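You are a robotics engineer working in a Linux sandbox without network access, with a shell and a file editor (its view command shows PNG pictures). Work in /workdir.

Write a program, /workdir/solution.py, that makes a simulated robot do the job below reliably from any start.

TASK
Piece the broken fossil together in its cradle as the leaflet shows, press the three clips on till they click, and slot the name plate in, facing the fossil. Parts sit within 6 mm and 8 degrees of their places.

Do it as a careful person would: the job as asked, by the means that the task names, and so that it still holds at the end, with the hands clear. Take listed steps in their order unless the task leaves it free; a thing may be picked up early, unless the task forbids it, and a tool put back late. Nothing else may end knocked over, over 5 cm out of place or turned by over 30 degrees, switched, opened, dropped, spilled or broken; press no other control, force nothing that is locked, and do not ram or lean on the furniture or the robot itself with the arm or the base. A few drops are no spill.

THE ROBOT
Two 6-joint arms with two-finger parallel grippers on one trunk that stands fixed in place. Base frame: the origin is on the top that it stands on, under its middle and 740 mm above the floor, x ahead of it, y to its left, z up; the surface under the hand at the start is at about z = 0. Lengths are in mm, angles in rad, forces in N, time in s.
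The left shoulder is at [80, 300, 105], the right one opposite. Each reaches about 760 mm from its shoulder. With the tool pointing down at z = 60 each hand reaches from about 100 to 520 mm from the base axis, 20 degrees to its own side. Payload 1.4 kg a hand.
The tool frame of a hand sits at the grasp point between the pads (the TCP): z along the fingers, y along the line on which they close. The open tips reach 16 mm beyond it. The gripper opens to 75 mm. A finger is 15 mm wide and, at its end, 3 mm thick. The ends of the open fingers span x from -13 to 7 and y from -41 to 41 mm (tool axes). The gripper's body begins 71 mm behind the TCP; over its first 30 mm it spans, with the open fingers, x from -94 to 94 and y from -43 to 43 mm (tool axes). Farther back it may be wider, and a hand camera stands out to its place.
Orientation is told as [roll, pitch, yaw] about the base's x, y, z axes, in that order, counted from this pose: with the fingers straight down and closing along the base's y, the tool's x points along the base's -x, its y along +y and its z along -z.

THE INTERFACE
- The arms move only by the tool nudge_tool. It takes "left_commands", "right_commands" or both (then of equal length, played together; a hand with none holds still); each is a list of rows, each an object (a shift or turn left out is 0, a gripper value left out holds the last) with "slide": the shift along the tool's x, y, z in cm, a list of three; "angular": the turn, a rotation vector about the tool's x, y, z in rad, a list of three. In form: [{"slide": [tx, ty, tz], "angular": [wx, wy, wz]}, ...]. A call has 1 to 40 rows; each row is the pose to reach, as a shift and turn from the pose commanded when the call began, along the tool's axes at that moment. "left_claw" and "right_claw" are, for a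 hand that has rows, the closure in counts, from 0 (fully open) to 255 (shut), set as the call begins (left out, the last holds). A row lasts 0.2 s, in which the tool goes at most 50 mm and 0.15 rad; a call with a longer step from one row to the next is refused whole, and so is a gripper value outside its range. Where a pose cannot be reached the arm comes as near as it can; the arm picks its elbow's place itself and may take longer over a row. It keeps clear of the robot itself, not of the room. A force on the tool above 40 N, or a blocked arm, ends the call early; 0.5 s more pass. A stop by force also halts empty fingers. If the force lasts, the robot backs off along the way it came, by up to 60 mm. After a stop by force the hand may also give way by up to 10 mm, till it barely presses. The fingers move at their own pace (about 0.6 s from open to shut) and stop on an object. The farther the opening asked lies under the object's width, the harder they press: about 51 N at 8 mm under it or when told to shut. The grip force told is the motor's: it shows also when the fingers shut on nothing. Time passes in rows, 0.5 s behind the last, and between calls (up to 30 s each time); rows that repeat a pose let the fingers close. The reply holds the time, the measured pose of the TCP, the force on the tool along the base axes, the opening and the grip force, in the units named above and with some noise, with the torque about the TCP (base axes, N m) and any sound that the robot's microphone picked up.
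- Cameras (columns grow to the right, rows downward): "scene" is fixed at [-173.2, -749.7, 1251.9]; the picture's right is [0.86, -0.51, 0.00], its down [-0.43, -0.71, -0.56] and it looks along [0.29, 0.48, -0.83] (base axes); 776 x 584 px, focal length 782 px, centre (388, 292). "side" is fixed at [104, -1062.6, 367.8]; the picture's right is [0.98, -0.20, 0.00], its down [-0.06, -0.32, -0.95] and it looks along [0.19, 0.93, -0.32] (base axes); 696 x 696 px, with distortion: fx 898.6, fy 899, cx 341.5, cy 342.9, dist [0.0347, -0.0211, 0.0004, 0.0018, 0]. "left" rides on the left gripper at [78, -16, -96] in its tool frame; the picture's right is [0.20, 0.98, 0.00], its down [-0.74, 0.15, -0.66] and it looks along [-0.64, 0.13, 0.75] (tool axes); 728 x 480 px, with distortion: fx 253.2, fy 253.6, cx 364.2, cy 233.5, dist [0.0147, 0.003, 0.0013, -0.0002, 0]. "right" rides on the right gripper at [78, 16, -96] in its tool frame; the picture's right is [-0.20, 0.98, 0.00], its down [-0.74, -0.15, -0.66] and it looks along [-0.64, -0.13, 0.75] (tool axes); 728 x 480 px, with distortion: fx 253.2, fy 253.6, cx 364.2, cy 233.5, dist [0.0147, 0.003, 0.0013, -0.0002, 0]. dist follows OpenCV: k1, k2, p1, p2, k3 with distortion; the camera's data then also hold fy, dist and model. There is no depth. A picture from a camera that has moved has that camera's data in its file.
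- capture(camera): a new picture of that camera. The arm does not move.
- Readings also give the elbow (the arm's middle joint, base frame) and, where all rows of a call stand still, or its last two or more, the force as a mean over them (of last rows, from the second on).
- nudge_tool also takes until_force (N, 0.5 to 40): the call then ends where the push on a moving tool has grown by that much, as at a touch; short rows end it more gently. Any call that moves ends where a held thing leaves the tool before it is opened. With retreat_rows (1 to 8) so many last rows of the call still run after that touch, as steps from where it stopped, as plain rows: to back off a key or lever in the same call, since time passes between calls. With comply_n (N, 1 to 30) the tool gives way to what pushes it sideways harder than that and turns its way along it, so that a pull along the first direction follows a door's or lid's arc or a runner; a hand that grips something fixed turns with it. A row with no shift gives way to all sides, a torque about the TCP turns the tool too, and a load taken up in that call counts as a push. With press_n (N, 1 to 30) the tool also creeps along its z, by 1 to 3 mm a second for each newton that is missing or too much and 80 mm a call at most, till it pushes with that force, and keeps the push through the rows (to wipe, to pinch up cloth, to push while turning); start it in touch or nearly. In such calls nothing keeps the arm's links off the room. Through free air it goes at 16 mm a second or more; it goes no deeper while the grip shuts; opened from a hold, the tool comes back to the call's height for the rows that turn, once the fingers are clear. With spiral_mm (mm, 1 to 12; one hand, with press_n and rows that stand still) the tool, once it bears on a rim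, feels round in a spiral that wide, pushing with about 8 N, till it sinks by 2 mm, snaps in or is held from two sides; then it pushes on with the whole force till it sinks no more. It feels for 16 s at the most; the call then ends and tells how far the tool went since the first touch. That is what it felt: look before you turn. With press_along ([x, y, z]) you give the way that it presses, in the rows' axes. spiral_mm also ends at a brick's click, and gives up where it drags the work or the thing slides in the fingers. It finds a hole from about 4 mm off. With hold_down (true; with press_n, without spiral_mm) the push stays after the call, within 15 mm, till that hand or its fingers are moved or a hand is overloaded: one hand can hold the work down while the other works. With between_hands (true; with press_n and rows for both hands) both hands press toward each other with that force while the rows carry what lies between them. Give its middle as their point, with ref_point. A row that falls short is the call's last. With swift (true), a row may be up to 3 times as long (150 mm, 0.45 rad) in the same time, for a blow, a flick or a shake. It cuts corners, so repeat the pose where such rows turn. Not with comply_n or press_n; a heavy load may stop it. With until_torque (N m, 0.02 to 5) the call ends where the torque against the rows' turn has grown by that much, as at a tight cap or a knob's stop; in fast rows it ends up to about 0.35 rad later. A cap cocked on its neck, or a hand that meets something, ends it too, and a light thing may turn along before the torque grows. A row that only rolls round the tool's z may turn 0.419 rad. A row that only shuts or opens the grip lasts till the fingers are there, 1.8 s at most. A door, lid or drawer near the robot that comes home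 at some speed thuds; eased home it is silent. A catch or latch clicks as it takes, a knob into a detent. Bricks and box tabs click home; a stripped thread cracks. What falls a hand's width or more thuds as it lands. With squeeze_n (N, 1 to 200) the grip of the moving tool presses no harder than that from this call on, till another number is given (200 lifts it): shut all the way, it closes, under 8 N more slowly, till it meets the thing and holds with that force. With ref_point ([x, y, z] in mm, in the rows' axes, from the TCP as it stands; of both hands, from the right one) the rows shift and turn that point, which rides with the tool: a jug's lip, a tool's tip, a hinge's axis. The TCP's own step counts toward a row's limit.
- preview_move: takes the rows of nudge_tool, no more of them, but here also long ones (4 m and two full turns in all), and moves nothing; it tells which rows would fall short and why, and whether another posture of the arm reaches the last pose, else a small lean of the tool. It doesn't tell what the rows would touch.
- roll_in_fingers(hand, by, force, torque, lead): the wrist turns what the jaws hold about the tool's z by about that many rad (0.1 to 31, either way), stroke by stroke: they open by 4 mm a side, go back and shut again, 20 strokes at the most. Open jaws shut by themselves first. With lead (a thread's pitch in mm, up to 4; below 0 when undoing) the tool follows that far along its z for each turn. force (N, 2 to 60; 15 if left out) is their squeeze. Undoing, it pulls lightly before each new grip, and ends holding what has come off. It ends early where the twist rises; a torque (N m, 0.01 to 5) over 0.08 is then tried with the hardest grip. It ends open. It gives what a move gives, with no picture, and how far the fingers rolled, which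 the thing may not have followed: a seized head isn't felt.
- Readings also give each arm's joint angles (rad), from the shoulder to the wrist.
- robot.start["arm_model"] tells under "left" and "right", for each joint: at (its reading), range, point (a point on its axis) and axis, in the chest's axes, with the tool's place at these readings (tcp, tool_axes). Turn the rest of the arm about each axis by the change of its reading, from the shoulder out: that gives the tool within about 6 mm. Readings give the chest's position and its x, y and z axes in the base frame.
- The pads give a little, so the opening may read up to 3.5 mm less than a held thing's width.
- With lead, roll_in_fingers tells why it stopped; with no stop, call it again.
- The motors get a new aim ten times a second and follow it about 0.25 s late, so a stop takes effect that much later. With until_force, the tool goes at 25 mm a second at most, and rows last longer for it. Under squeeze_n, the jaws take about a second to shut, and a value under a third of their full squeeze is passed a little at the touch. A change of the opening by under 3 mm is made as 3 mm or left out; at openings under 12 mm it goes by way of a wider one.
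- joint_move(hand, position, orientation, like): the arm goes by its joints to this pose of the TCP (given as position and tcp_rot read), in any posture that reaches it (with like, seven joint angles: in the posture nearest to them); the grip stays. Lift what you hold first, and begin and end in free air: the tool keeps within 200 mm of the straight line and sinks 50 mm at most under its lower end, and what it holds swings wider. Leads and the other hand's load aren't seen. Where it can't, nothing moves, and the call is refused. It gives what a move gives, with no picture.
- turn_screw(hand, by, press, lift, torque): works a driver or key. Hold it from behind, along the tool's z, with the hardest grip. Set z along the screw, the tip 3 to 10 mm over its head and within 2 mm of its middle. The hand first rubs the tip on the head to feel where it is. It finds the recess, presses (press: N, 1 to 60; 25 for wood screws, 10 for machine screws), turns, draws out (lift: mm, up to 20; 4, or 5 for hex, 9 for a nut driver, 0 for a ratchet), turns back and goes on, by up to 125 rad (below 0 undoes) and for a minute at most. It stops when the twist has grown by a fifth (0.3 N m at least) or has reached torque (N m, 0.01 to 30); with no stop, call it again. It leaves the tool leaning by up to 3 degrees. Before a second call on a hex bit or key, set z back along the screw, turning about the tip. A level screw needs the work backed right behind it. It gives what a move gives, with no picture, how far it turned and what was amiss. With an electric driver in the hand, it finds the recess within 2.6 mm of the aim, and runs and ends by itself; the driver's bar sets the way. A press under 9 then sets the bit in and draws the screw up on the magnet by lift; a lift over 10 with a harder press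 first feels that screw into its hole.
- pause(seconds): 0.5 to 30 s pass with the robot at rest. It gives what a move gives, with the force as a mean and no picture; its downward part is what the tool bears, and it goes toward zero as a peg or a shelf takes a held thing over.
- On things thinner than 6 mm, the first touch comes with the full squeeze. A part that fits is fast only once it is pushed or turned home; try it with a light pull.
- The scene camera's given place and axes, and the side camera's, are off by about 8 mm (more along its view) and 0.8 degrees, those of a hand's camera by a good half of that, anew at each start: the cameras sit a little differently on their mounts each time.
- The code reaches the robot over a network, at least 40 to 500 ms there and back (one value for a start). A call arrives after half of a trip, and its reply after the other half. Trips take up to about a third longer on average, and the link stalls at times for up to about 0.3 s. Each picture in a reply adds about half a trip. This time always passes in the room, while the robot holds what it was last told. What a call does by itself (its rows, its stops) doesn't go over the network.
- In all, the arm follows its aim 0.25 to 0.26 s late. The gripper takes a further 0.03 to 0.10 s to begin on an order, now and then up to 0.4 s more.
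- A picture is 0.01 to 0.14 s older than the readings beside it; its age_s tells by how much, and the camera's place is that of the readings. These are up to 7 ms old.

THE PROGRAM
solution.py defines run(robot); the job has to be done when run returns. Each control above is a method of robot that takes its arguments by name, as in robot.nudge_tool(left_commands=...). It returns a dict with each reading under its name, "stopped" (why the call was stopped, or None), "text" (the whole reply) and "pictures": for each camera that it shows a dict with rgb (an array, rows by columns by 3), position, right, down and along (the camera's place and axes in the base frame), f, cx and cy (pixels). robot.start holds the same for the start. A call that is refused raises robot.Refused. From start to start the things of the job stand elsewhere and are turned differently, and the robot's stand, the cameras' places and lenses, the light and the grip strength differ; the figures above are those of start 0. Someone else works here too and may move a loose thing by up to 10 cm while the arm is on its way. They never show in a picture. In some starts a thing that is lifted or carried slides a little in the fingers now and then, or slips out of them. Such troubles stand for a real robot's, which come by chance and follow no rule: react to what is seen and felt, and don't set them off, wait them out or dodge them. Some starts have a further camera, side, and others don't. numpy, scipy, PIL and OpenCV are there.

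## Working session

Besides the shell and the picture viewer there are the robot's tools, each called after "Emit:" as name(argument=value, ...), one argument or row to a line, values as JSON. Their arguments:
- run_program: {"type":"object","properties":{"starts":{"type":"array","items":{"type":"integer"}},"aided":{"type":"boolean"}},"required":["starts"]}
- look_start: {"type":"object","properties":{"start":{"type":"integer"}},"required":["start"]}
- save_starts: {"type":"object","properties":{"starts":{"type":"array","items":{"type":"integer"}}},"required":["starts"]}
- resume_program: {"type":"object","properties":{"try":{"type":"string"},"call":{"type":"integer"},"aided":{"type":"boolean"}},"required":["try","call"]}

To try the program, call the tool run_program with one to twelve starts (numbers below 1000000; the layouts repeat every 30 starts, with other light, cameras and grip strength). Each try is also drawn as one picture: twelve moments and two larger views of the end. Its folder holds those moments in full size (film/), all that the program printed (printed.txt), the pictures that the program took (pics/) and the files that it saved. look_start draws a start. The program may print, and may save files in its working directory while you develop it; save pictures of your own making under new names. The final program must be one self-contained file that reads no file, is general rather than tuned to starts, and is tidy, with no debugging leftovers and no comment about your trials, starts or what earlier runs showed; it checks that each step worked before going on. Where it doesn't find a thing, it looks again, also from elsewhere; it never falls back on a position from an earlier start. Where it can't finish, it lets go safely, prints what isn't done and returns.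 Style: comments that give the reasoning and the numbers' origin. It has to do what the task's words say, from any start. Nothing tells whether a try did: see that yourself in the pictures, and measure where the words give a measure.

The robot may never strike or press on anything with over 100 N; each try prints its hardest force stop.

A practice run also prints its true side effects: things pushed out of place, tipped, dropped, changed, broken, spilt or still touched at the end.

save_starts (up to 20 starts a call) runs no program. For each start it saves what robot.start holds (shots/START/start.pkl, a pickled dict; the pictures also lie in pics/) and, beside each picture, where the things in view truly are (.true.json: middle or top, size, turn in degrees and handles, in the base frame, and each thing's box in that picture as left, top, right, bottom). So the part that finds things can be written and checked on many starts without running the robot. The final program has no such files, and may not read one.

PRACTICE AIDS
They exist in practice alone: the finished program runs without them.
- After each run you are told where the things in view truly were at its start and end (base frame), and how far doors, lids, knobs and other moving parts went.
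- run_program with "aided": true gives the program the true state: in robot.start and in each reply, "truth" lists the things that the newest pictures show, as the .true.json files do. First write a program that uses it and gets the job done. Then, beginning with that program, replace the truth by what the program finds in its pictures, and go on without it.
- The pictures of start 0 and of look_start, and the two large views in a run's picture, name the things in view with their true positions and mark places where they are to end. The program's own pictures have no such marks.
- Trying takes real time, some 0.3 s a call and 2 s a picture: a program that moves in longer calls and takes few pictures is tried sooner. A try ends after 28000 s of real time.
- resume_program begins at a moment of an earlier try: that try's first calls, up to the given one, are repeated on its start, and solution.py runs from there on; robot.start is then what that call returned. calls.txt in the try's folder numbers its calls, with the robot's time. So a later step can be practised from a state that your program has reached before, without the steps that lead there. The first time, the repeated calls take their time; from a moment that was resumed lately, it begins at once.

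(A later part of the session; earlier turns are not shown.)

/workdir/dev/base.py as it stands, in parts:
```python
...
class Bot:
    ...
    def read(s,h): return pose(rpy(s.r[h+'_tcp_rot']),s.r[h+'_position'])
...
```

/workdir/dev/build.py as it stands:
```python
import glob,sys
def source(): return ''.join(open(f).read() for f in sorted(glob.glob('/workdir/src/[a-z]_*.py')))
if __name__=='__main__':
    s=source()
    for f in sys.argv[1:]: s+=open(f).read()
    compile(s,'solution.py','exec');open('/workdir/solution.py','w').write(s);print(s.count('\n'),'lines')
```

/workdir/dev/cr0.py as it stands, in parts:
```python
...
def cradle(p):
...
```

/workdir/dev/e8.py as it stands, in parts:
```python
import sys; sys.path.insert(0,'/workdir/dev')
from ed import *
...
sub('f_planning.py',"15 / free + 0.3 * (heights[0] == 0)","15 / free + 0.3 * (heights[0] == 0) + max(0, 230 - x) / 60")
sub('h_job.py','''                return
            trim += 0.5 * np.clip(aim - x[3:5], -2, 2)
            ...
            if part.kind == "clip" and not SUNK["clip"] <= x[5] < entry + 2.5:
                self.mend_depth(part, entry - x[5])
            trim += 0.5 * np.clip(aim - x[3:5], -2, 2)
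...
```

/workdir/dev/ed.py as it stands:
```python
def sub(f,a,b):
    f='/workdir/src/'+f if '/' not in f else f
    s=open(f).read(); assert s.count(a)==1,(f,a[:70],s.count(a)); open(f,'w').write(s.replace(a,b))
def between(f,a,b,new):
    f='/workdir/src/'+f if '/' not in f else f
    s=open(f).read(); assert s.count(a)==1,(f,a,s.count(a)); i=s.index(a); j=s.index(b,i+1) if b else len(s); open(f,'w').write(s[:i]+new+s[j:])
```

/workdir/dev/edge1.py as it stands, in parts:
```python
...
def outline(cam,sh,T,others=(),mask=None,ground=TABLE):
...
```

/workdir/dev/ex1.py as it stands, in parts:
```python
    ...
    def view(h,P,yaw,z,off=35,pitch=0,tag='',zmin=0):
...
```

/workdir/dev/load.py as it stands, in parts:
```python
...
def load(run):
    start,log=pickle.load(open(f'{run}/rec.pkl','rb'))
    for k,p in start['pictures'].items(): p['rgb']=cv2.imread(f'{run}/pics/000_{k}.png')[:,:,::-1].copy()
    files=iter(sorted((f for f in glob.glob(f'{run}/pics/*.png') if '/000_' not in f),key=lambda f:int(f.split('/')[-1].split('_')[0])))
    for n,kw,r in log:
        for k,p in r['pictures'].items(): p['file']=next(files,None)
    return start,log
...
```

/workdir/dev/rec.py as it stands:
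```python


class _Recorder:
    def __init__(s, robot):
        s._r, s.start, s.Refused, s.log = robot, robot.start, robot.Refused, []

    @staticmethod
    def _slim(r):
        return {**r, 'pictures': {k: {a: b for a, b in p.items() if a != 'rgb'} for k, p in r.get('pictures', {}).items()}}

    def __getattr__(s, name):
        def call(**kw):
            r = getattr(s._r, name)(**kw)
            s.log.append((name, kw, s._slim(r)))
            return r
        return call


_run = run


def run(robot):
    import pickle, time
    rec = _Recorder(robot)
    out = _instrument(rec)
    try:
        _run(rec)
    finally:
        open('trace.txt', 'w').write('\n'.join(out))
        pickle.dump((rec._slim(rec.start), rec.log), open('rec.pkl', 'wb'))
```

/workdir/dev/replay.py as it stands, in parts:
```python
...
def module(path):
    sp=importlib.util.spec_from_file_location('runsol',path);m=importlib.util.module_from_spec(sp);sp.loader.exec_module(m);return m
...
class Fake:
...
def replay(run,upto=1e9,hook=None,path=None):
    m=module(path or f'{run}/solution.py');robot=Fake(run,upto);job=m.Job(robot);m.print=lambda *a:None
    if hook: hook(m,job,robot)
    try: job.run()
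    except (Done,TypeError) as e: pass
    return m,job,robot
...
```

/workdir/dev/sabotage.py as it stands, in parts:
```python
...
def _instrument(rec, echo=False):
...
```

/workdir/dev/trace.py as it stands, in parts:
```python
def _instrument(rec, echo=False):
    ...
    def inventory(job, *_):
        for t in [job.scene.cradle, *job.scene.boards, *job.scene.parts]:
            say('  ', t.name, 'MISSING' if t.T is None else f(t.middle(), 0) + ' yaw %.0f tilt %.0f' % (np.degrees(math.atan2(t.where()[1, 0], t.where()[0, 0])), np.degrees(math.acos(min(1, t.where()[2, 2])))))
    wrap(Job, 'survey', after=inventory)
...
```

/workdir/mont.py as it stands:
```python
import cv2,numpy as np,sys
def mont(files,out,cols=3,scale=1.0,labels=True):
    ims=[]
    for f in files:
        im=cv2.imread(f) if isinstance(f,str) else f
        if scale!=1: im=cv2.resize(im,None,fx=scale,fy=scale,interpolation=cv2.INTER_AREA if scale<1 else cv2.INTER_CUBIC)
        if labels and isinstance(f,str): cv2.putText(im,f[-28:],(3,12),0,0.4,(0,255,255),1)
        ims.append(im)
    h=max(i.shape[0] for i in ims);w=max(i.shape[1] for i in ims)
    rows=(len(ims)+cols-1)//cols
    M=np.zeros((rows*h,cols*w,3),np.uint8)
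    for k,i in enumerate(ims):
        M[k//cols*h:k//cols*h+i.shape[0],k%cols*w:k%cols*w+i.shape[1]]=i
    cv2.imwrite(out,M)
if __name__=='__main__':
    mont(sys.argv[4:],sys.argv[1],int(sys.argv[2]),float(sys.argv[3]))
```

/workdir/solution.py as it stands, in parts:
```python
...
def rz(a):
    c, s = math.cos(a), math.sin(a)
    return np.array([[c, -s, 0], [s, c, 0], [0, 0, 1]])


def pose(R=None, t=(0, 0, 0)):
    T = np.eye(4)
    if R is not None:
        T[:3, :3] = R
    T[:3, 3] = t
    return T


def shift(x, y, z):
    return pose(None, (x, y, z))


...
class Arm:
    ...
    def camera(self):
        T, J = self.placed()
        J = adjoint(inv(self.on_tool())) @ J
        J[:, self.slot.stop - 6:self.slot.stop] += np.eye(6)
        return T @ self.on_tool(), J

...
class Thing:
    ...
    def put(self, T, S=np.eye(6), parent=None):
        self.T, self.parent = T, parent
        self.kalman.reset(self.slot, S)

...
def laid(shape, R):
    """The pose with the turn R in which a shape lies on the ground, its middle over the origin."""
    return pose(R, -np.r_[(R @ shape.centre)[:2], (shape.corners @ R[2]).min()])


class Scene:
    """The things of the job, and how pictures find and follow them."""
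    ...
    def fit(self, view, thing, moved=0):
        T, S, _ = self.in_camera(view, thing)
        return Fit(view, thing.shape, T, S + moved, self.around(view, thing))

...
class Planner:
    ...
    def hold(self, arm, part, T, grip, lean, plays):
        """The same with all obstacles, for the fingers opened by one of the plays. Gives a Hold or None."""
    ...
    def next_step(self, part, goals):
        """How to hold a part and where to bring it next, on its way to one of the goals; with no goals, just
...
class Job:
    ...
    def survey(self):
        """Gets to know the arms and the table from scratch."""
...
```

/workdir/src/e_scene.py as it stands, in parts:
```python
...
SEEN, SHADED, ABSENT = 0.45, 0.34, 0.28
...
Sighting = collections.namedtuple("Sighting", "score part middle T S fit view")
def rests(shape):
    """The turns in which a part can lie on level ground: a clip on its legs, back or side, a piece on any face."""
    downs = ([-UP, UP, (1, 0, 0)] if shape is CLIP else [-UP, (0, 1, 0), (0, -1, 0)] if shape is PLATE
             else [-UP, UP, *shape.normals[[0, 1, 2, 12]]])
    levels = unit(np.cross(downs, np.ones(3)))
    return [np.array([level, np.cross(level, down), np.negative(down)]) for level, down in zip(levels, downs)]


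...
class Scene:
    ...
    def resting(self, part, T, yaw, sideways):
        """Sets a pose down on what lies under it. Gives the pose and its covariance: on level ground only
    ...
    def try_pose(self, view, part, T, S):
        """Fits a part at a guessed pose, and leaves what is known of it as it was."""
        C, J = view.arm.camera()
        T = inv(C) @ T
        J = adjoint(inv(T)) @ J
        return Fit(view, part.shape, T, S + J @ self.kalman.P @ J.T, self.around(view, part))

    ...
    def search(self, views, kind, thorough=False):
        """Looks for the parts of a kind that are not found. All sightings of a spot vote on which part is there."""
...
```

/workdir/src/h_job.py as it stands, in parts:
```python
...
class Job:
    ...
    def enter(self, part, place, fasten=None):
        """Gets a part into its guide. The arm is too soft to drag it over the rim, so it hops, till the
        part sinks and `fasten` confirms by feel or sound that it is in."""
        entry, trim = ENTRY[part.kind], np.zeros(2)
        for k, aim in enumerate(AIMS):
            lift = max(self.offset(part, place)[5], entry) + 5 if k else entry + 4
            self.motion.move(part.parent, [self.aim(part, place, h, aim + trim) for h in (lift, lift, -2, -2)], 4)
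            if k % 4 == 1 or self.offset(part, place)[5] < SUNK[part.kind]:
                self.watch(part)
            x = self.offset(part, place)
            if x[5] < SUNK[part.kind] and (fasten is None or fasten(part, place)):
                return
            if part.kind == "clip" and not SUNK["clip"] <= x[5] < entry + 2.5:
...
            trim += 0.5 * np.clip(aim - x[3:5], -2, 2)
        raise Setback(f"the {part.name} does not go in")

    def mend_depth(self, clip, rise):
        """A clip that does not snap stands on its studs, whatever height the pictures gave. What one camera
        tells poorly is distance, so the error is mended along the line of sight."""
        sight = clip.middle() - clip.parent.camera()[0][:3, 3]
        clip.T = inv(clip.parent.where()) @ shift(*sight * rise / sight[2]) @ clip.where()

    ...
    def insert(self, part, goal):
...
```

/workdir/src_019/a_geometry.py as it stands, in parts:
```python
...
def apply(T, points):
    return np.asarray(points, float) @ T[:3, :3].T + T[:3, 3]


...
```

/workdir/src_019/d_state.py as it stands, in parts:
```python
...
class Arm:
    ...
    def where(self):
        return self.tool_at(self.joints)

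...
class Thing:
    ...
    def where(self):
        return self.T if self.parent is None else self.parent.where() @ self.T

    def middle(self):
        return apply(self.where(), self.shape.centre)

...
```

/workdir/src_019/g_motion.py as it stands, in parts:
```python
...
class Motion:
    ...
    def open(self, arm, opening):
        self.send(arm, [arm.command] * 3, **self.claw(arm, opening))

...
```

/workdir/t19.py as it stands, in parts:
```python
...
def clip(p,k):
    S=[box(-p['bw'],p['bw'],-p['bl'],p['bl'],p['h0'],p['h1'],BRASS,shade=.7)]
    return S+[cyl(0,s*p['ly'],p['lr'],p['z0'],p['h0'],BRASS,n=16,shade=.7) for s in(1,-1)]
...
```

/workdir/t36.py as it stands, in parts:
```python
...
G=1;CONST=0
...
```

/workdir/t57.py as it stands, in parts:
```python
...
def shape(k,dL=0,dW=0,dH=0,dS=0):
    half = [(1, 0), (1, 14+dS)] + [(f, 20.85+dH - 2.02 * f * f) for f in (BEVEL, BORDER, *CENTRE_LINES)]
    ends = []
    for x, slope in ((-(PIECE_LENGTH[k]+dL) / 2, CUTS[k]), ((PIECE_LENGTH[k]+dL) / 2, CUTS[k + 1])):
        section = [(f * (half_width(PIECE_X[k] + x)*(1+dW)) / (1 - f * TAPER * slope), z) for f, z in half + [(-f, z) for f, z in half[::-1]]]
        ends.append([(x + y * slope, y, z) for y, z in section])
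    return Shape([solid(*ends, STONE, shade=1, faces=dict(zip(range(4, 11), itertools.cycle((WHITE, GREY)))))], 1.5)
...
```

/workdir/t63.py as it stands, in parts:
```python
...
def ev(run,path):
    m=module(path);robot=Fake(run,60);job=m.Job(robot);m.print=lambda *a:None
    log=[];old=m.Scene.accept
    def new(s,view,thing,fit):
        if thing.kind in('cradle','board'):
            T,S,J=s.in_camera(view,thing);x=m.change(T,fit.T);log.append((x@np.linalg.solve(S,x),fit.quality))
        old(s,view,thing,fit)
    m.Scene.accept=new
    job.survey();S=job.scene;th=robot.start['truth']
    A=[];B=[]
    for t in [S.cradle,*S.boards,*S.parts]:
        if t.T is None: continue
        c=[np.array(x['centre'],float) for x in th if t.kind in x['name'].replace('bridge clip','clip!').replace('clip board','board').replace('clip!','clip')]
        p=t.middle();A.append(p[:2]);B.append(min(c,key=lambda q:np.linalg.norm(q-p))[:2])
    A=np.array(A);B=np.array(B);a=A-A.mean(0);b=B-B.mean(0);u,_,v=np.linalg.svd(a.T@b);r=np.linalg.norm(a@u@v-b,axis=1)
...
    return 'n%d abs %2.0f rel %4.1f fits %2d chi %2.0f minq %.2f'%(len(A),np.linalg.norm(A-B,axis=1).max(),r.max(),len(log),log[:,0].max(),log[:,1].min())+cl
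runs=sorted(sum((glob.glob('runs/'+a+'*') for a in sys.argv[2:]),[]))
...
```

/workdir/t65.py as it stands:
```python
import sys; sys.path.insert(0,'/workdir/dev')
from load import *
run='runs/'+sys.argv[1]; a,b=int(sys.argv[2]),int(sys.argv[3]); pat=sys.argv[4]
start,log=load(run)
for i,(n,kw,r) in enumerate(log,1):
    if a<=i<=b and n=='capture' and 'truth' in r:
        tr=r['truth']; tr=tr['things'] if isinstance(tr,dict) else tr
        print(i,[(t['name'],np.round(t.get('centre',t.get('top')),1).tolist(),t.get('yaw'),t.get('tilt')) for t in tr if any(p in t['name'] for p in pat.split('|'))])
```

```bash
cd /workdir && grep -n "mend_depth" src/h_job.py && python - <<'E'
import sys; sys.path.insert(0,'/workdir/dev')
from ed import *
sub('h_job.py',"self.mend_depth(part, entry - x[5])","self.mend_depth(part, entry + 0.5 - x[5])")
s=open('/workdir/t63.py').read()
s=s.replace("    log=np.array(log)\n","""    log=np.array(log);cl=''
    for t in S.clips:
        if t.T is None: cl+=' MISSING';continue
        q=min((x for x in th if x['name']=='bridge clip'),key=lambda x:np.linalg.norm(np.array(x['centre'])-t.middle()))
        cl+=' (%.0f/%.0f z%+.1f)'%(np.degrees(np.arccos(min(1,t.where()[2,2]))),q['tilt'],t.middle()[2]-q['centre'][2])
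""").replace("log[:,1].min())","log[:,1].min())+cl")
open('/workdir/t63.py','w').write(s)
E
python dev/build.py && (OMP_NUM_THREADS=1 timeout 560 python t63.py 0 017 018 019 > o0.txt 2>&1 & OMP_NUM_THREADS=1 timeout 560 python t63.py 1 017 018 019 > o1.txt 2>&1; wait; cat o0.txt o1.txt | cut -c1-150)
```

```text
313:                self.mend_depth(part, entry - x[5])
317:    def mend_depth(self, clip, rise):
2140 lines
017_start0 n16 abs 10 rel  2.4 fits 27 chi  5 minq 0.68 (90/90 z-0.8) (6/7 z+1.8) (8/7 z-0.8)
017_start19 n16 abs  6 rel  1.5 fits 26 chi  3 minq 0.56 (90/90 z-0.8) (90/90 z-0.8) (7/7 z+0.3)
017_start24 n16 abs 14 rel  2.0 fits 26 chi  5 minq 0.64 (90/90 z-0.8) (90/90 z-0.8) (9/7 z+1.0)
017_start3 n15 abs  8 rel  1.1 fits 25 chi  5 minq 0.64 (90/90 z-0.8) (90/90 z-0.8) MISSING
018_start34 n16 abs 15 rel  1.3 fits 25 chi 10 minq 0.68 (7/7 z-0.7) (90/90 z-0.8) (7/7 z-0.9)
018_start36 n15 abs 15 rel  2.1 fits 25 chi  8 minq 0.64 (86/90 z+1.0) (7/7 z+0.7) MISSING
018_start40 n14 abs  9 rel  7.2 fits 26 chi  6 minq 0.66 (87/90 z+10.0) MISSING MISSING
018_start43 n16 abs  8 rel  2.3 fits 25 chi  9 minq 0.71 (2/0 z+0.8) (90/90 z+0.4) (90/90 z-0.8)
018_start45 n16 abs 11 rel  9.7 fits 24 chi  6 minq 0.69 (82/90 z-1.0) (6/7 z+1.5) (174/90 z+10.6)
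019_start48 n16 abs  5 rel  1.2 fits 24 chi  5 minq 0.71 (6/7 z-1.3) (94/90 z-1.1) (97/92 z-0.5)
019_start51 n16 abs  9 rel  1.5 fits 26 chi 28 minq 0.71 (90/90 z-0.8) (84/90 z-0.8) (7/7 z-1.2)
019_start53 n16 abs  7 rel  1.1 fits 27 chi 16 minq 0.68 (0/0 z-0.1) (88/90 z-3.9) (90/90 z-0.8)
017_start1 n16 abs  9 rel  1.4 fits 26 chi  5 minq 0.76 (90/90 z-0.8) (7/7 z-0.0) (93/90 z+0.1)
017_start2 n16 abs  7 rel  2.3 fits 26 chi  4 minq 0.74 (6/7 z-2.3) (0/0 z-0.1) (7/7 z-0.7)
017_start27 n16 abs 12 rel  1.4 fits 26 chi  7 minq 0.63 (90/90 z-0.8) (0/0 z-0.1) (90/90 z-0.8)
017_start8 n16 abs 15 rel  4.3 fits 25 chi  5 minq 0.69 (88/90 z+0.3) (90/90 z-0.7) (6/7 z-3.2)
018_start35 n16 abs  9 rel  1.4 fits 25 chi  7 minq 0.65 (90/90 z-0.8) (90/90 z-0.8) (8/7 z-1.8)
018_start39 n16 abs 17 rel 19.0 fits 28 chi  5 minq 0.75 (6/7 z-1.6) (90/90 z-0.8) (22/7 z+5.5)
018_start42 n16 abs  7 rel  2.9 fits 24 chi  6 minq 0.74 (7/7 z-0.1) (162/7 z+4.2) (90/90 z-0.8)
018_start44 n16 abs 15 rel  1.4 fits 25 chi 13 minq 0.64 (90/90 z-0.8) (94/94 z+0.4) (7/7 z+0.1)
018_start47 n16 abs  9 rel  2.1 fits 27 chi  4 minq 0.62 (0/0 z-0.1) (8/7 z-0.8) (7/7 z-1.2)
019_start50 n16 abs 19 rel  1.0 fits 25 chi  9 minq 0.70 (7/7 z-0.1) (90/90 z-0.8) (90/90 z-0.8)
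019_start52 n16 abs 16 rel  2.3 fits 27 chi 14 minq 0.69 (4/7 z-2.2) (90/90 z-0.7) (90/90 z-0.8)
019_start55 n16 abs 14 rel  0.9 fits 26 chi  4 minq 0.76 (90/90 z-0.8) (7/7 z-0.6) (6/7 z-1.0)
```

```bash
cd /workdir && for r in 017_start3 018_start36 018_start40 018_start45 018_start39 018_start42 017_start8; do echo -n "$r: "; grep -E "^ *[0-9]+ +clip [123] " runs/$r/trace.txt | head -3 | sed -E 's/^ *[0-9]+ +clip [123] //' | tr '\n' ';'; echo; python - <<E
import pickle
s,l=pickle.load(open('runs/$r/rec.pkl','rb'))
print('      true',[(t['centre'],t['yaw'],t['tilt']) for t in s['truth'] if t['name']=='bridge clip'],[(t['centre'],t['yaw']) for t in s['truth'] if t['name']=='clip board'])
E
done
```

```text
017_start3: [227 -606 5] yaw 3 tilt 90;[356 -547 14] yaw -175 tilt 90;MISSING;
      true [([217.0, -526.0, 15.0], 8.0, 90), ([227.0, -608.0, 6.0], -97.0, 90), ([356.0, -549.0, 15.0], -99.0, 90)] [([323.0, -471.0, 9.0], -91.0)]
018_start36: [324 -411 14] yaw -78 tilt 90;[189 -248 22] yaw 29 tilt 7;MISSING;
      true [([341.0, -404.0, 15.0], -73.0, 90), ([269.0, -447.0, 21.0], 12.0, 7), ([202.0, -243.0, 21.0], -149.0, 7)] [([334.0, -327.0, 9.0], -89.0)]
018_start40: [344 -509 19] yaw -19 tilt 91;MISSING;MISSING;
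      true [([232.0, -527.0, 21.0], 7.0, 7), ([291.0, -479.0, 25.0], -177.0, 0), ([351.0, -519.0, 15.0], 93.0, 90)] [([326.0, -432.0, 9.0], -87.0)]
018_start45: [298 -449 14] yaw -172 tilt 82;[346 -484 22] yaw 157 tilt 6;MISSING;
      true [([200.0, -417.0, 21.0], -116.0, 7), ([297.0, -452.0, 15.0], 161.0, 90), ([345.0, -488.0, 21.0], 157.0, 7)] [([335.0, -392.0, 9.0], -90.0)]
018_start39: [310 -559 19] yaw -158 tilt 7;[310 -489 14] yaw 99 tilt 90;[302 -539 26] yaw -159 tilt 22;
      true [([94.0, -539.0, 6.0], -92.0, 90), ([305.0, -555.0, 21.0], 22.0, 7), ([305.0, -486.0, 15.0], -77.0, 90)] [([330.0, -435.0, 9.0], -90.0)]
018_start42: [325 -451 21] yaw -13 tilt 7;[197 -381 18] yaw -87 tilt 8;[497 -373 5] yaw -77 tilt 90;
      true [([189.0, -383.0, 21.0], -88.0, 7), ([316.0, -456.0, 21.0], -15.0, 7), ([490.0, -383.0, 6.0], 10.0, 90)] [([321.0, -344.0, 9.0], -88.0)]
017_start8: [195 -449 15] yaw -84 tilt 88;[271 -561 17] yaw -15 tilt 6;[297 -448 14] yaw -131 tilt 90;
      true [([210.0, -447.0, 15.0], -94.0, 90), ([285.0, -553.0, 21.0], -13.0, 7), ([311.0, -444.0, 15.0], -119.0, 90)] [([288.0, -430.0, 9.0], -85.0)]
```

```bash
cd /workdir && cat > t68.py <<'E'
import sys; sys.path.insert(0,'dev')
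from replay import *
run='runs/'+sys.argv[1]
m=module('solution.py');robot=Fake(run,60);job=m.Job(robot);m.print=lambda *a:None
old=m.Scene.sightings
def new(s,view,kind,*a,**k):
    r=old(s,view,kind,*a,**k)
    if kind=='clip':
        C=view.arm.camera()[0]
        for x in r: print('  eye %s d%.0f'%(C[:3,3].round(),np.linalg.norm(C[:3,3]-x.middle)),x.middle.round(),'tilt %3.0f'%np.degrees(np.arccos((C@x.fit.T)[2,2])),'like %.2f q %.2f L%d score %.2f'%(x.score+1.2-2*x.fit.quality,x.fit.quality,x.fit.length,x.score))
    return r
m.Scene.sightings=new
job.survey()
print([(t['centre'],t['yaw'],t['tilt']) for t in robot.start['truth'] if t['name']=='bridge clip'])
E
(OMP_NUM_THREADS=1 python t68.py 018_start42 > o0.txt & OMP_NUM_THREADS=1 python t68.py 018_start45 > o1.txt; wait); cat o0.txt o1.txt | cut -c1-140; W=110 ./tq 019_start51 380 620 "see clip" | head -50
```

```text
  eye [ 175. -344.  244.] d289 [ 319. -456.   20.] tilt   5 like 0.74 q 0.90 L292 score 1.34
  eye [ 175. -344.  244.] d306 [ 327. -462.    6.] tilt  91 like 0.70 q 0.56 L220 score 0.62
  eye [ 175. -344.  244.] d288 [ 318. -455.   21.] tilt   5 like 0.67 q 0.90 L295 score 1.28
  eye [ 175. -344.  244.] d299 [ 334. -465.   22.] tilt 178 like 0.53 q 0.47 L250 score 0.27
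  eye [ 175. -344.  244.] d306 [ 328. -460.    6.] tilt  94 like 0.66 q 0.60 L224 score 0.66
  eye [ 175. -344.  244.] d229 [ 190. -383.   20.] tilt   4 like 0.61 q 0.72 L298 score 0.84
  eye [ 175. -344.  244.] d222 [ 191. -385.   27.] tilt 162 like 0.63 q 0.78 L319 score 0.99
  eye [ 236. -375.  251.] d256 [ 317. -455.   22.] tilt   6 like 0.82 q 0.88 L405 score 1.39
  eye [ 236. -375.  251.] d255 [ 317. -455.   22.] tilt   6 like 0.72 q 0.88 L406 score 1.29
  eye [ 277. -393.  277.] d266 [ 317. -456.   21.] tilt   7 like 0.79 q 0.80 L368 score 1.19
  eye [ 277. -393.  277.] d269 [ 319. -458.   19.] tilt 171 like 0.72 q 0.51 L279 score 0.54
  eye [ 277. -393.  277.] d266 [ 317. -456.   21.] tilt   7 like 0.74 q 0.80 L368 score 1.13
  eye [ 277. -393.  277.] d270 [ 320. -458.   18.] tilt 174 like 0.74 q 0.47 L264 score 0.49
  eye [ 277. -393.  277.] d334 [ 485. -382.   16.] tilt   0 like 0.59 q 0.71 L291 score 0.81
  eye [ 277. -393.  277.] d345 [ 503. -379.   17.] tilt 180 like 0.44 q 0.49 L239 score 0.22
  eye [ 277. -393.  277.] d345 [ 490. -381.    6.] tilt  90 like 0.74 q 0.96 L235 score 1.45
  eye [ 277. -393.  277.] d334 [ 485. -382.   16.] tilt   0 like 0.62 q 0.71 L291 score 0.84
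  eye [ 277. -393.  277.] d345 [ 503. -378.   17.] tilt 180 like 0.44 q 0.49 L239 score 0.22
  eye [ 277. -393.  277.] d345 [ 490. -381.    6.] tilt  90 like 0.77 q 0.96 L235 score 1.48
  eye [ 268. -381.  281.] d274 [ 317. -455.   22.] tilt   8 like 0.78 q 0.90 L372 score 1.37
  eye [ 268. -381.  281.] d274 [ 319. -458.   23.] tilt 169 like 0.70 q 0.55 L394 score 0.61
  eye [ 268. -381.  281.] d274 [ 317. -455.   22.] tilt   8 like 0.71 q 0.90 L375 score 1.31
  eye [ 268. -381.  281.] d275 [ 319. -459.   23.] tilt 170 like 0.70 q 0.53 L394 score 0.56
  eye [ 268. -381.  281.] d342 [ 484. -381.   16.] tilt   0 like 0.59 q 0.67 L377 score 0.73
  eye [ 268. -381.  281.] d353 [ 503. -378.   17.] tilt 180 like 0.46 q 0.48 L307 score 0.22
  eye [ 268. -381.  281.] d354 [ 490. -380.    6.] tilt  90 like 0.76 q 0.96 L300 score 1.48
  eye [ 268. -381.  281.] d342 [ 484. -381.   16.] tilt   0 like 0.63 q 0.67 L377 score 0.77
  eye [ 268. -381.  281.] d353 [ 503. -378.   17.] tilt 180 like 0.47 q 0.48 L307 score 0.23
  eye [ 268. -381.  281.] d354 [ 490. -380.    6.] tilt  90 like 0.79 q 0.96 L300 score 1.51
  eye [ 298. -159.  265.] d389 [ 502. -377.   16.] tilt 180 like 0.42 q 0.52 L163 score 0.26
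  eye [ 298. -159.  265.] d392 [ 490. -380.    5.] tilt  90 like 0.59 q 0.91 L169 score 1.21
[([189.0, -383.0, 21.0], -88.0, 7), ([316.0, -456.0, 21.0], -15.0, 7), ([490.0, -383.0, 6.0], 10.0, 90)]
  eye [ 179. -340.  243.] d318 [ 349. -486.   18.] tilt   5 like 0.69 q 0.93 L279 score 1.35
  eye [ 179. -340.  243.] d333 [ 358. -492.    8.] tilt  91 like 0.70 q 0.57 L190 score 0.64
  eye [ 179. -340.  243.] d316 [ 348. -485.   19.] tilt   5 like 0.62 q 0.92 L283 score 1.26
  eye [ 179. -340.  243.] d328 [ 365. -497.   23.] tilt 176 like 0.49 q 0.45 L234 score 0.20
  eye [ 179. -340.  243.] d330 [ 356. -491.   10.] tilt  90 like 0.66 q 0.65 L193 score 0.76
  eye [ 179. -340.  243.] d259 [ 275. -440.   25.] tilt   0 like 0.36 q 0.50 L337 score 0.15
  eye [ 179. -340.  243.] d265 [ 287. -446.   25.] tilt 180 like 0.53 q 0.51 L276 score 0.36
  eye [ 179. -340.  243.] d283 [ 299. -450.   12.] tilt  84 like 0.78 q 0.74 L326 score 1.05
  eye [ 179. -340.  243.] d234 [ 200. -414.   22.] tilt   7 like 0.68 q 0.75 L416 score 0.97
  eye [ 179. -340.  243.] d232 [ 198. -416.   25.] tilt 165 like 0.64 q 0.57 L423 score 0.59
  eye [ 179. -340.  243.] d259 [ 275. -440.   25.] tilt   0 like 0.39 q 0.50 L339 score 0.20
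  eye [ 179. -340.  243.] d266 [ 287. -446.   25.] tilt 180 like 0.63 q 0.52 L275 score 0.47
  eye [ 179. -340.  243.] d283 [ 299. -450.   12.] tilt  85 like 0.80 q 0.74 L325 score 1.09
  eye [ 238. -371.  246.] d277 [ 348. -485.   19.] tilt   6 like 0.80 q 0.84 L417 score 1.27
  eye [ 238. -371.  246.] d276 [ 348. -484.   20.] tilt   6 like 0.70 q 0.85 L419 score 1.19
  eye [ 238. -371.  246.] d284 [ 353. -489.   15.] tilt 169 like 0.54 q 0.47 L199 score 0.27
  eye [ 238. -371.  246.] d239 [ 288. -446.   25.] tilt 180 like 0.53 q 0.45 L383 score 0.23
  eye [ 238. -371.  246.] d253 [ 299. -449.   13.] tilt  83 like 0.76 q 0.71 L528 score 0.99
  eye [ 238. -371.  246.] d239 [ 288. -446.   25.] tilt 180 like 0.62 q 0.45 L382 score 0.33
  eye [ 238. -371.  246.] d253 [ 299. -449.   13.] tilt  83 like 0.80 q 0.71 L528 score 1.03
  eye [ 271. -396.  267.] d273 [ 347. -484.   21.] tilt   6 like 0.80 q 0.77 L403 score 1.14
  eye [ 271. -396.  267.] d248 [ 285. -445.   25.] tilt   0 like 0.46 q 0.57 L388 score 0.40
  eye [ 271. -396.  267.] d248 [ 288. -446.   25.] tilt 180 like 0.55 q 0.56 L406 score 0.46
  eye [ 271. -396.  267.] d263 [ 300. -450.   11.] tilt  93 like 0.78 q 0.74 L411 score 1.05
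  eye [ 271. -396.  267.] d248 [ 285. -445.   25.] tilt   0 like 0.49 q 0.57 L388 score 0.43
  eye [ 271. -396.  267.] d246 [ 287. -445.   27.] tilt 174 like 0.61 q 0.61 L278 score 0.63
  eye [ 271. -396.  267.] d263 [ 300. -450.   11.] tilt  94 like 0.78 q 0.74 L421 score 1.06
  eye [ 264. -386.  269.] d252 [ 284. -444.   25.] tilt   0 like 0.47 q 0.60 L390 score 0.47
  eye [ 264. -386.  269.] d250 [ 287. -446.   27.] tilt 176 like 0.57 q 0.55 L400 score 0.48
  eye [ 264. -386.  269.] d266 [ 299. -449.   13.] tilt  81 like 0.70 q 0.76 L421 score 1.02
  eye [ 264. -386.  269.] d252 [ 284. -444.   25.] tilt   0 like 0.50 q 0.60 L389 score 0.51
  eye [ 264. -386.  269.] d251 [ 287. -446.   27.] tilt 177 like 0.64 q 0.54 L404 score 0.52
  eye [ 264. -386.  269.] d266 [ 299. -449.   13.] tilt  81 like 0.73 q 0.76 L421 score 1.05
[([200.0, -417.0, 21.0], -116.0, 7), ([297.0, -452.0, 15.0], 161.0, 90), ([345.0, -488.0, 21.0], 157.0, 7)]
398 see clip 2 True 0.84 L461 [-0.2 -0.3 0.1][0.2 -0.2 -0.3] 
398 see clip 2 True 0.86 L443 [0.1 0.2 0.1][-0.3 0.7 -0.6] 
398 see clip 2 True 0.94 L191 [0.1 -0.1 0.0][0.6 -0.5 1.1] 
398 see clip 1 True 0.87 L365 [0.0 -0.1 0.0][0.2 -0.2 0.2] 
398 see clip 3 True 0.91 L227 [-0.1 -0.1 0.2][0.4 -0.2 1.1] 
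398 STEP (home, right, 0.9, [-0.15 0.00 -0.99], [3.1 0.0 24.3], [381 -203 26], tilt 0, d, 0)
404 grasp off [-0.1 -0.0 -0.0][0.5 0.8 -0.3] width 27.0 of 26.9
406 STEP (home, right, 0.4, [-0.15 0.02 -0.99], [3.5 -0.3 24.2], [381 -203 26], tilt 0, d, 0)
422 ==== INSTALL piece 9 t=823
422 STEP (home, right, 1.3, [-0.30 0.00 -0.96], [2.3 0.0 24.6], [411 -201 26], tilt 0, d, 0)
430 grasp off [-0.1 0.1 0.1][1.0 0.9 0.4] width 24.0 of 23.8
432 STEP (home, right, 0.4, [-0.32 0.02 -0.95], [3.3 -0.3 24.1], [411 -201 26], tilt 0, d, 0)
445 ==== INSTALL clip 1 t=859
452 STEP (pass, right, 4.4, [0.96 0.00 -0.30], [-13.8 38.0 16.7], [324 -3 118], tilt 60, d, 0)
454 see clip 3 True 0.83 0.83 L672 [-0.3 -0.0 0.0][-0.1 -0.2 0.3] 
454 see clip 1 True 0.88 L599 [-0.4 -2.6 -0.2][0.1 0.4 0.8] 
456 see clip 1 True 0.86 0.86 L682 [-0.1 0.5 -0.1][-0.3 -0.3 0.3] 
458 grasp off [-0.1 -0.1 -0.0][-0.8 0.2 -0.0] width 9.3 of 10.4
460 see clip 1 True 0.86 0.86 L666 [-0.3 1.4 0.1][-0.2 0.3 -0.5] inhand [-0.3 1.4 0.1][-0.2 0.3 -0.5]
460 STEP (pass, right, 3.1, [0.96 -0.00 -0.27], [-14.3 37.7 16.3], [324 -3 118], tilt 61, d, 0)
463 see clip 1 True 0.88 0.89 L664 [0.2 0.5 0.4][0.3 -0.1 -0.0] inhand [0.2 0.5 0.4][0.3 -0.0 -0.0]
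465 see clip 1 True 0.86 0.86 L374 [0.0 0.0 0.1][2.4 -0.7 -1.2] inhand [0.0 0.1 0.0][0.5 -0.1 -0.6]
469 see clip 1 True 0.58 0.75 L389 [0.0 -0.7 0.7][2.0 -1.7 -0.0] inhand [0.0 -0.7 0.7][1.8 -1.2 -0.3]
471 grasp off [0.0 0.1 0.1][-0.8 -0.4 0.6] width 9.6 of 10.1
474 see clip 1 True 0.71 0.73 L292 [0.2 -0.4 0.5][0.1 0.1 0.2] inhand [0.2 -0.4 0.5][0.1 0.2 0.2]
474 STEP (home, left, 0.4, [-0.00 0.48 -0.88], [0.1 -6.7 41.2], [195 -219 26], tilt 0, d, 0)
477 see clip 1 True 0.74 0.75 L326 [0.6 0.0 -0.4][-0.0 0.3 -0.1] inhand [0.6 0.0 -0.4][-0.0 0.3 -0.1]
490 ==== INSTALL clip 2 t=941
490 STEP (pass, right, 4.4, [0.96 0.00 -0.30], [-13.8 38.0 10.7], [324 -3 121], tilt 60, d, 0)
493 see clip 3 True 0.88 0.93 L295 [0.3 0.1 -0.1][0.1 0.1 0.4] 
493 see clip 2 True 0.95 L618 [-0.2 -1.5 -0.6][0.3 0.7 0.9] 
495 see clip 2 True 0.92 0.93 L719 [0.0 0.8 0.1][-0.3 -0.1 -0.0] 
497 grasp off [0.1 0.1 -0.1][0.1 -0.3 0.3] width 9.9 of 10.4
499 see clip 2 True 0.90 0.90 L741 [-0.0 0.4 -0.1][-0.4 -0.0 -0.3] inhand [-0.0 0.4 -0.1][-0.4 -0.0 -0.3]
499 STEP (pass, right, 3.2, [0.96 0.00 -0.29], [-13.6 38.0 10.9], [324 -3 121], tilt 60, d, 0)
501 see clip 2 True 0.85 0.85 L742 [0.3 0.4 0.4][0.1 -0.0 -0.2] inhand [0.3 0.4 0.4][0.1 -0.0 -0.2]
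503 see clip 2 True 0.76 0.74 L375 [-0.3 0.1 -0.5][-0.3 -0.6 0.0] inhand [-0.2 0.0 -0.2][-0.0 0.0 0.0]
505 see clip 2 True 0.77 0.77 L385 [0.0 -0.1 -0.1][1.2 -0.4 -0.1] inhand [-0.0 -0.1 -0.0][0.2 -0.0 -0.2]
507 grasp off [0.1 0.1 -0.1][0.5 0.6 -0.6] width 9.6 of 10.1
510 see clip 2 True 0.74 0.74 L278 [0.2 -0.7 0.0][0.2 -0.0 0.0] inhand [0.2 -0.7 0.0][0.3 -0.0 0.0]
510 STEP (home, left, 0.4, [-0.01 0.47 -0.88], [0.2 -8.4 41.2], [288 -211 26], tilt 0, d, 0)
513 see clip 2 True 0.75 0.75 L317 [0.5 0.1 -0.2][-0.1 0.1 -0.1] inhand [0.5 0.1 -0.2][-0.1 0.1 -0.1]
527 ==== INSTALL clip 3 t=1014
527 STEP (home, right, 0.8, [0.00 0.00 -1.00], [0.0 0.0 40.2], [381 -204 26], tilt 0, d, 0)
530 see clip 3 False 0.62 L452 
530 PRINT the clip 3 is not where it was.
530 STEP (home, right, 0.8, [0.00 0.00 -1.00], [0.0 0.0 40.2], [381 -204 26], tilt 0, d, 0)
532 see clip 3 True 0.80 L332 [-1.6 0.6 -0.8][-0.7 0.7 -1.3] 
534 see clip 3 True 0.80 0.85 L492 [0.2 -3.6 0.2][2.5 0.9 -0.2] 
536 grasp off [0.0 -0.1 0.1][-0.2 -0.5 0.0] width 9.9 of 10.1
```

```bash
cd /workdir && W=130 ./tq 019_start51 537 600 "see clip|SEARCH" | head -30; cat > t69.py <<'E'
import sys; sys.path.insert(0,'/workdir/dev')
from replay import *
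run='runs/019_start51'
def hook(m,job,robot):
    m._instrument(robot); m.print=lambda *a:None
    def new(s,view,kind,*a,old=m.Scene.sightings,**k):
        if kind=='clip' and len(robot.log)>527:
            keep=m.CLIP_RESTS; m.CLIP_RESTS=m.rests(m.CLIP); r=old(s,view,kind,*a,**k); m.CLIP_RESTS=keep
            C=view.arm.camera()[0]
            for x in r: print(len(robot.log),'d%.0f'%np.linalg.norm(C[:3,3]-x.middle),x.middle.round(),'tilt %3.0f'%np.degrees(np.arccos(np.clip((C@x.fit.T)[2,2],-1,1))),'like %.2f q %.2f L%d score %.2f'%(x.score+1.2-2*x.fit.quality,x.fit.quality,x.fit.length,x.score))
        return old(s,view,kind,*a,**k)
    m.Scene.sightings=new
replay(run,565,hook)
E
OMP_NUM_THREADS=1 timeout 500 python t69.py | cut -c1-100 | head -50; python t65.py 019_start51 527 565 'bridge' | sed -E "s/'bridge clip', //g; s/\.0//g" | cut -c1-150
```

```text
538 see clip 3 True 0.81 0.81 L389 [-6.1 1.2 -0.3][0.0 -2.2 1.3] inhand [-6.1 1.2 -0.3][-0.0 -2.2 1.3]
538 STEP (home, right, 0.4, [0.02 0.11 -0.99], [-0.8 -1.7 39.7], [381 -204 26], tilt 0, d, 0)
539 PRINT SABOTAGE clip 3 f 0.59 [-55. 113. 85.]
541 PRINT the clip 3 slipped out.
541 FIND clip 3
541 SEARCH AT [361 -289 10]
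543 FOUND [357 -329 15] up [-1.00 -0.05 0.07] x [-0.08 -0.04 -1.00]
543 STEP (pass, right, 2.4, [1.00 0.00 0.00], [-12.7 19.0 27.8], [246 -10 118], tilt 45, d, 0)
545 see clip 3 True 0.84 L547 [-0.0 0.7 0.2][-0.7 -0.2 0.0] 
547 see clip 3 True 0.83 0.80 L626 [-0.1 0.1 0.3][0.2 -0.2 0.1] 
549 grasp off [0.0 -0.0 -0.1][-0.4 -1.0 -0.1] width 8.1 of 8.0
550 PRINT the clip 3 slipped out.
550 FIND clip 3
550 SEARCH AT [356 -329 10]
552 FOUND [360 -351 25] up [0.00 -0.00 1.00] x [-0.39 -0.92 0.00]
552 STEP (home, right, 1.1, [0.00 0.25 -0.97], [0.0 -4.0 41.3], [381 -204 26], tilt 0, d, 0)
554 see clip 3 True 0.59 L423 [-0.8 -1.7 0.0][0.5 0.7 -0.6] 
556 see clip 3 True 0.29 0.52 L479 [-2.6 -6.2 0.3][1.4 -0.7 1.2] 
559 PRINT the fingers do not close on the clip 3s width.
559 STEP (home, right, 2.2, [0.00 0.48 -0.88], [0.0 -7.7 41.3], [381 -204 26], tilt 0, d, 0)
562 see clip 3 False 0.45 L521 
562 PRINT the clip 3 is not where it was.
562 FIND clip 3
562 SEARCH AT [361 -351 10]
564 FOUND [355 -351 25] up [0.00 0.00 1.00] x [-0.39 -0.92 0.00]
564 STEP (home, right, 1.9, [0.00 -0.25 -0.97], [0.0 4.0 41.3], [381 -204 26], tilt 0, d, 0)
566 see clip 3 True 0.74 L428 [0.2 -2.2 -0.0][0.3 0.5 -0.3] 
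568 see clip 3 True 0.40 0.71 L481 [0.0 -0.9 -0.1][0.1 0.6 -1.3] 
571 PRINT the fingers do not close on the clip 3s width.
530 d189 [ 346. -528.   16.] tilt  14 like 0.70 q 0.97 L315 score 1.44
530 d187 [ 349. -526.   20.] tilt 169 like 0.72 q 0.83 L289 score 1.17
530 d199 [ 344. -510.   12.] tilt  92 like 0.43 q 0.47 L367 score 0.16
530 d189 [ 346. -528.   16.] tilt  14 like 0.70 q 0.97 L315 score 1.44
530 d187 [ 349. -526.   20.] tilt 169 like 0.72 q 0.83 L289 score 1.17
530 d199 [ 344. -510.   12.] tilt  92 like 0.43 q 0.47 L367 score 0.16
532 d192 [ 349. -523.   11.] tilt  17 like 0.74 q 0.73 L454 score 1.01
532 d185 [ 349. -524.   19.] tilt 173 like 0.76 q 0.80 L254 score 1.16
543 d238 [ 350. -337.    8.] tilt   3 like 0.45 q 0.83 L297 score 0.91
543 d221 [ 343. -334.   24.] tilt 167 like 0.48 q 0.85 L277 score 0.99
543 d229 [ 357. -329.   16.] tilt  86 like 0.77 q 0.83 L517 score 1.23
543 d240 [ 349. -341.    7.] tilt  11 like 0.46 q 0.84 L399 score 0.94
543 d227 [ 351. -339.   20.] tilt 171 like 0.52 q 0.46 L147 score 0.24
543 d229 [ 357. -329.   17.] tilt  86 like 0.74 q 0.84 L515 score 1.21
545 d184 [ 349. -335.   15.] tilt  13 like 0.41 q 0.82 L310 score 0.85
545 d182 [ 352. -340.   20.] tilt 167 like 0.43 q 0.66 L346 score 0.55
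545 d184 [ 357. -329.   15.] tilt  87 like 0.67 q 0.85 L554 score 1.16
545 d190 [ 349. -337.   10.] tilt   4 like 0.42 q 0.75 L436 score 0.71
545 d184 [ 357. -329.   15.] tilt  87 like 0.64 q 0.84 L545 score 1.13
552 d217 [ 360. -351.   25.] tilt   0 like 0.67 q 0.61 L443 score 0.70
552 d218 [ 359. -353.   24.] tilt 180 like 0.84 q 0.71 L461 score 1.05
552 d228 [ 353. -363.   14.] tilt  90 like 0.42 q 0.49 L549 score 0.20
554 d173 [ 357. -353.   25.] tilt 180 like 0.81 q 0.90 L482 score 1.41
562 d166 [ 359. -353.   25.] tilt 180 like 0.79 q 0.84 L404 score 1.26
564 d216 [ 355. -351.   25.] tilt   0 like 0.71 q 0.86 L436 score 1.24
564 d217 [ 358. -352.   25.] tilt 180 like 0.82 q 0.70 L476 score 1.02
530 [([290, -216, 42], 3, 0), ([339, -536, 21], -24, 7), ([198, -221, 42], 3, 0)]
532 [([290, -216, 42], 3, 0), ([339, -536, 21], -24, 7), ([198, -221, 42], 3, 0)]
534 [([290, -216, 42], 3, 0), ([339, -536, 21], -24, 7), ([198, -221, 42], 3, 0)]
538 [([290, -216, 42], 3, 0), ([340, -537, 104], -24, 7), ([198, -221, 42], 3, 0)]
543 [([290, -216, 42], 3, 0), ([356, -335, 16], 148, 90), ([198, -221, 42], 3, 0)]
545 [([290, -216, 42], 3, 0), ([356, -335, 16], 148, 90), ([198, -221, 42], 3, 0)]
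547 [([290, -216, 42], 3, 0), ([356, -335, 16], 148, 90), ([198, -221, 42], 3, 0)]
552 [([290, -216, 42], 3, 0), ([356, -359, 25], 66, 180), ([198, -221, 42], 3, 0)]
554 [([290, -216, 42], 3, 0), ([356, -359, 25], 66, 180), ([198, -221, 42], 3, 0)]
556 [([290, -216, 42], 3, 0), ([356, -359, 25], 66, 180), ([198, -221, 42], 3, 0)]
562 [([290, -216, 42], 3, 0), ([356, -359, 25], 66, 180), ([198, -221, 42], 3, 0)]
564 [([290, -216, 42], 3, 0), ([356, -359, 25], 66, 180), ([198, -221, 42], 3, 0)]
```

```bash
cd /workdir && cat > dev/e9.py <<'E'
import sys; sys.path.insert(0,'/workdir/dev')
from ed import *
between('e_scene.py','            for likeness, part, T in guesses:\n','    def search(self, views, kind','''            fitting = {}
            for likeness, part, T in guesses:
                if likeness > 0.28:
                    T, S = self.resting(part, T, 0.08, 2.5)
                    fit = self.try_pose(view, part, T, S)
                    if fit.quality > SEEN and fit.length > 110:
                        middle = apply(view.arm.camera()[0] @ fit.T, part.shape.centre)
                        sighting = Sighting(likeness + 2 * fit.quality - 1.2, part, middle, T, S, fit, view)
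                        fitting[likeness * fit.quality * math.sqrt(fit.length)] = sighting
            # A clip's bar fits in any way of resting; the right one explains more of its outline.
            seen += [fitting[key] for key in sorted(fitting, reverse=True)[:1 if kind == "clip" else None]]
        return seen

''')
E
python dev/e9.py && python dev/build.py && (OMP_NUM_THREADS=1 timeout 560 python t63.py 0 017 018 019 > o0.txt 2>&1 & OMP_NUM_THREADS=1 timeout 560 python t63.py 1 017 018 019 > o1.txt 2>&1; wait; cat o0.txt o1.txt | sed -E 's/ fits.*minq [0-9.]+//' | cut -c1-150)
```

```text
2144 lines
017_start0 n16 abs 10 rel  2.4 (90/90 z-0.8) (8/7 z-0.8) (6/7 z+1.8)
017_start19 n16 abs  6 rel  1.5 (7/7 z+0.4) (90/90 z-0.8) (90/90 z-0.8)
017_start24 n16 abs 14 rel  2.0 (90/90 z-0.8) (90/90 z-0.8) (9/7 z+1.0)
017_start3 n15 abs  8 rel  1.1 (90/90 z-0.8) (90/90 z-0.8) MISSING
018_start34 n16 abs 15 rel  1.3 (7/7 z-0.7) (7/7 z-0.9) (90/90 z-0.8)
018_start36 n15 abs 15 rel  2.1 (86/90 z+1.0) (7/7 z+0.7) MISSING
018_start40 n14 abs  9 rel  7.2 (87/90 z+10.0) MISSING MISSING
018_start43 n16 abs  9 rel  2.3 (2/0 z+0.9) (90/90 z-0.8) (90/90 z+0.3)
018_start45 n16 abs  8 rel  1.5 (6/7 z+1.5) (82/90 z-1.0) (7/7 z-0.1)
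019_start48 n16 abs  5 rel  1.2 (6/7 z-1.3) (94/90 z-1.1) (97/92 z-0.5)
019_start51 n16 abs  9 rel  1.5 (84/90 z-0.8) (90/90 z-0.8) (7/7 z-1.2)
019_start53 n16 abs  7 rel  1.1 (90/90 z-0.8) (0/0 z-0.1) (88/90 z-3.8)
017_start1 n16 abs  9 rel  1.4 (7/7 z-0.0) (90/90 z-0.8) (93/90 z+0.1)
017_start2 n16 abs  7 rel  2.3 (6/7 z-2.3) (0/0 z-0.1) (7/7 z-0.7)
017_start27 n16 abs 12 rel  1.4 (90/90 z-0.8) (90/90 z-0.8) (0/0 z-0.1)
017_start8 n16 abs 15 rel  4.3 (6/7 z-3.2) (90/90 z-0.7) (88/90 z+0.3)
018_start35 n16 abs  9 rel  1.4 (90/90 z-0.8) (90/90 z-0.8) (8/7 z-1.8)
018_start39 n16 abs 17 rel 19.0 (6/7 z-1.6) (90/90 z-0.8) (22/7 z+5.5)
018_start42 n16 abs  7 rel  2.9 (7/7 z-0.1) (162/7 z+4.2) (90/90 z-0.8)
018_start44 n16 abs 15 rel  1.4 (90/90 z-0.8) (94/94 z+0.4) (7/7 z+0.1)
018_start47 n16 abs  9 rel  2.1 (0/0 z-0.1) (7/7 z-1.2) (8/7 z-0.8)
019_start50 n16 abs 19 rel  1.0 (7/7 z-0.1) (90/90 z-0.8) (90/90 z-0.8)
019_start52 n16 abs 16 rel  2.3 (90/90 z-0.8) (90/90 z-0.7) (4/7 z-2.2)
019_start55 n16 abs 14 rel  0.9 (90/90 z-0.8) (7/7 z-0.6) (6/7 z-1.0)
```

```bash
cd /workdir && cat > t70.py <<'E'
import sys,time; sys.path.insert(0,'dev')
from replay import *
m=module('solution.py');robot=Fake('runs/019_start51',60);job=m.Job(robot);m.print=lambda *a:None
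job.survey();S=job.scene;P=job.planner
for p in S.pieces: p.put(job.places[p],np.eye(6)*1e-4,S.cradle);p.done=True
c=S.clips[2];goal=S.cradle.T@job.places[c];rng=np.random.default_rng(1)
for xy in [(356,-359),(356,-359),(356,-359),(200,-60),(200,-60),(400,-40),(300,150),(180,-330)]:
    yaw=rng.uniform(0,6.28)
    c.put(*S.resting(c,m.shift(*xy,0)@m.laid(m.CLIP,m.rz(yaw)@m.rests(m.CLIP)[1]),.02,1))
    t=time.process_time();r=P.next_step(c,[goal,goal@m.pose(m.rz(np.pi))])
    print(xy,'%.0f'%np.degrees(yaw),r and (r.kind,r.hold.arm.name,'%.1f'%r.cost,r.hold.grip.G[:3,2].round(2),r.taker and r.taker.grip.G[:3,2].round(2),r.T[:3,3].round(),'tilt %.0f'%np.degrees(np.arccos(r.T[2,2])),P.daring),'%.0fs'%(time.process_time()-t))
E
OMP_NUM_THREADS=1 timeout 550 python t70.py; python dev/build.py dev/trace.py dev/sabotage.py dev/rec.py
```

```text
(356, -359) 184 ('pass', 'right', '4.6', array([0., 0., 1.]), array([ 0.  ,  0.48, -0.88]), array([304., -15., 125.]), 'tilt 87', 0) 3s
(356, -359) 342 ('pass', 'right', '4.2', array([0.3 , 0.  , 0.96]), array([ 0.  , -0.25, -0.97]), array([307., -16., 125.]), 'tilt 88', 0) 3s
(356, -359) 52 ('pass', 'right', '4.6', array([0., 0., 1.]), array([ 0.  , -0.48, -0.88]), array([304., -15., 125.]), 'tilt 87', 0) 3s
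(200, -60) 341 ('pass', 'left', '6.0', array([0.3 , 0.  , 0.96]), array([ 0.  ,  0.25, -0.97]), array([247.,  16., 125.]), 'tilt 88', 0) 5s
(200, -60) 112 ('pass', 'left', '4.1', array([-0.3 ,  0.  ,  0.96]), array([ 0.  , -0.25, -0.97]), array([247.,  16., 125.]), 'tilt 88', 0) 4s
(400, -40) 152 ('pass', 'left', '5.1', array([0.56, 0.  , 0.83]), array([ 0.  , -0.48, -0.88]), array([316.,  15., 125.]), 'tilt 86', 0) 5s
(300, 150) 298 ('pass', 'left', '4.1', array([-0.3 ,  0.  ,  0.96]), array([ 0.  , -0.25, -0.97]), array([247.,  16., 125.]), 'tilt 88', 0) 4s
(180, -330) 147 ('pass', 'right', '3.8', array([-0.3 ,  0.  ,  0.96]), array([ 0.  ,  0.25, -0.97]), array([307., -16., 125.]), 'tilt 88', 0) 2s
2268 lines
```

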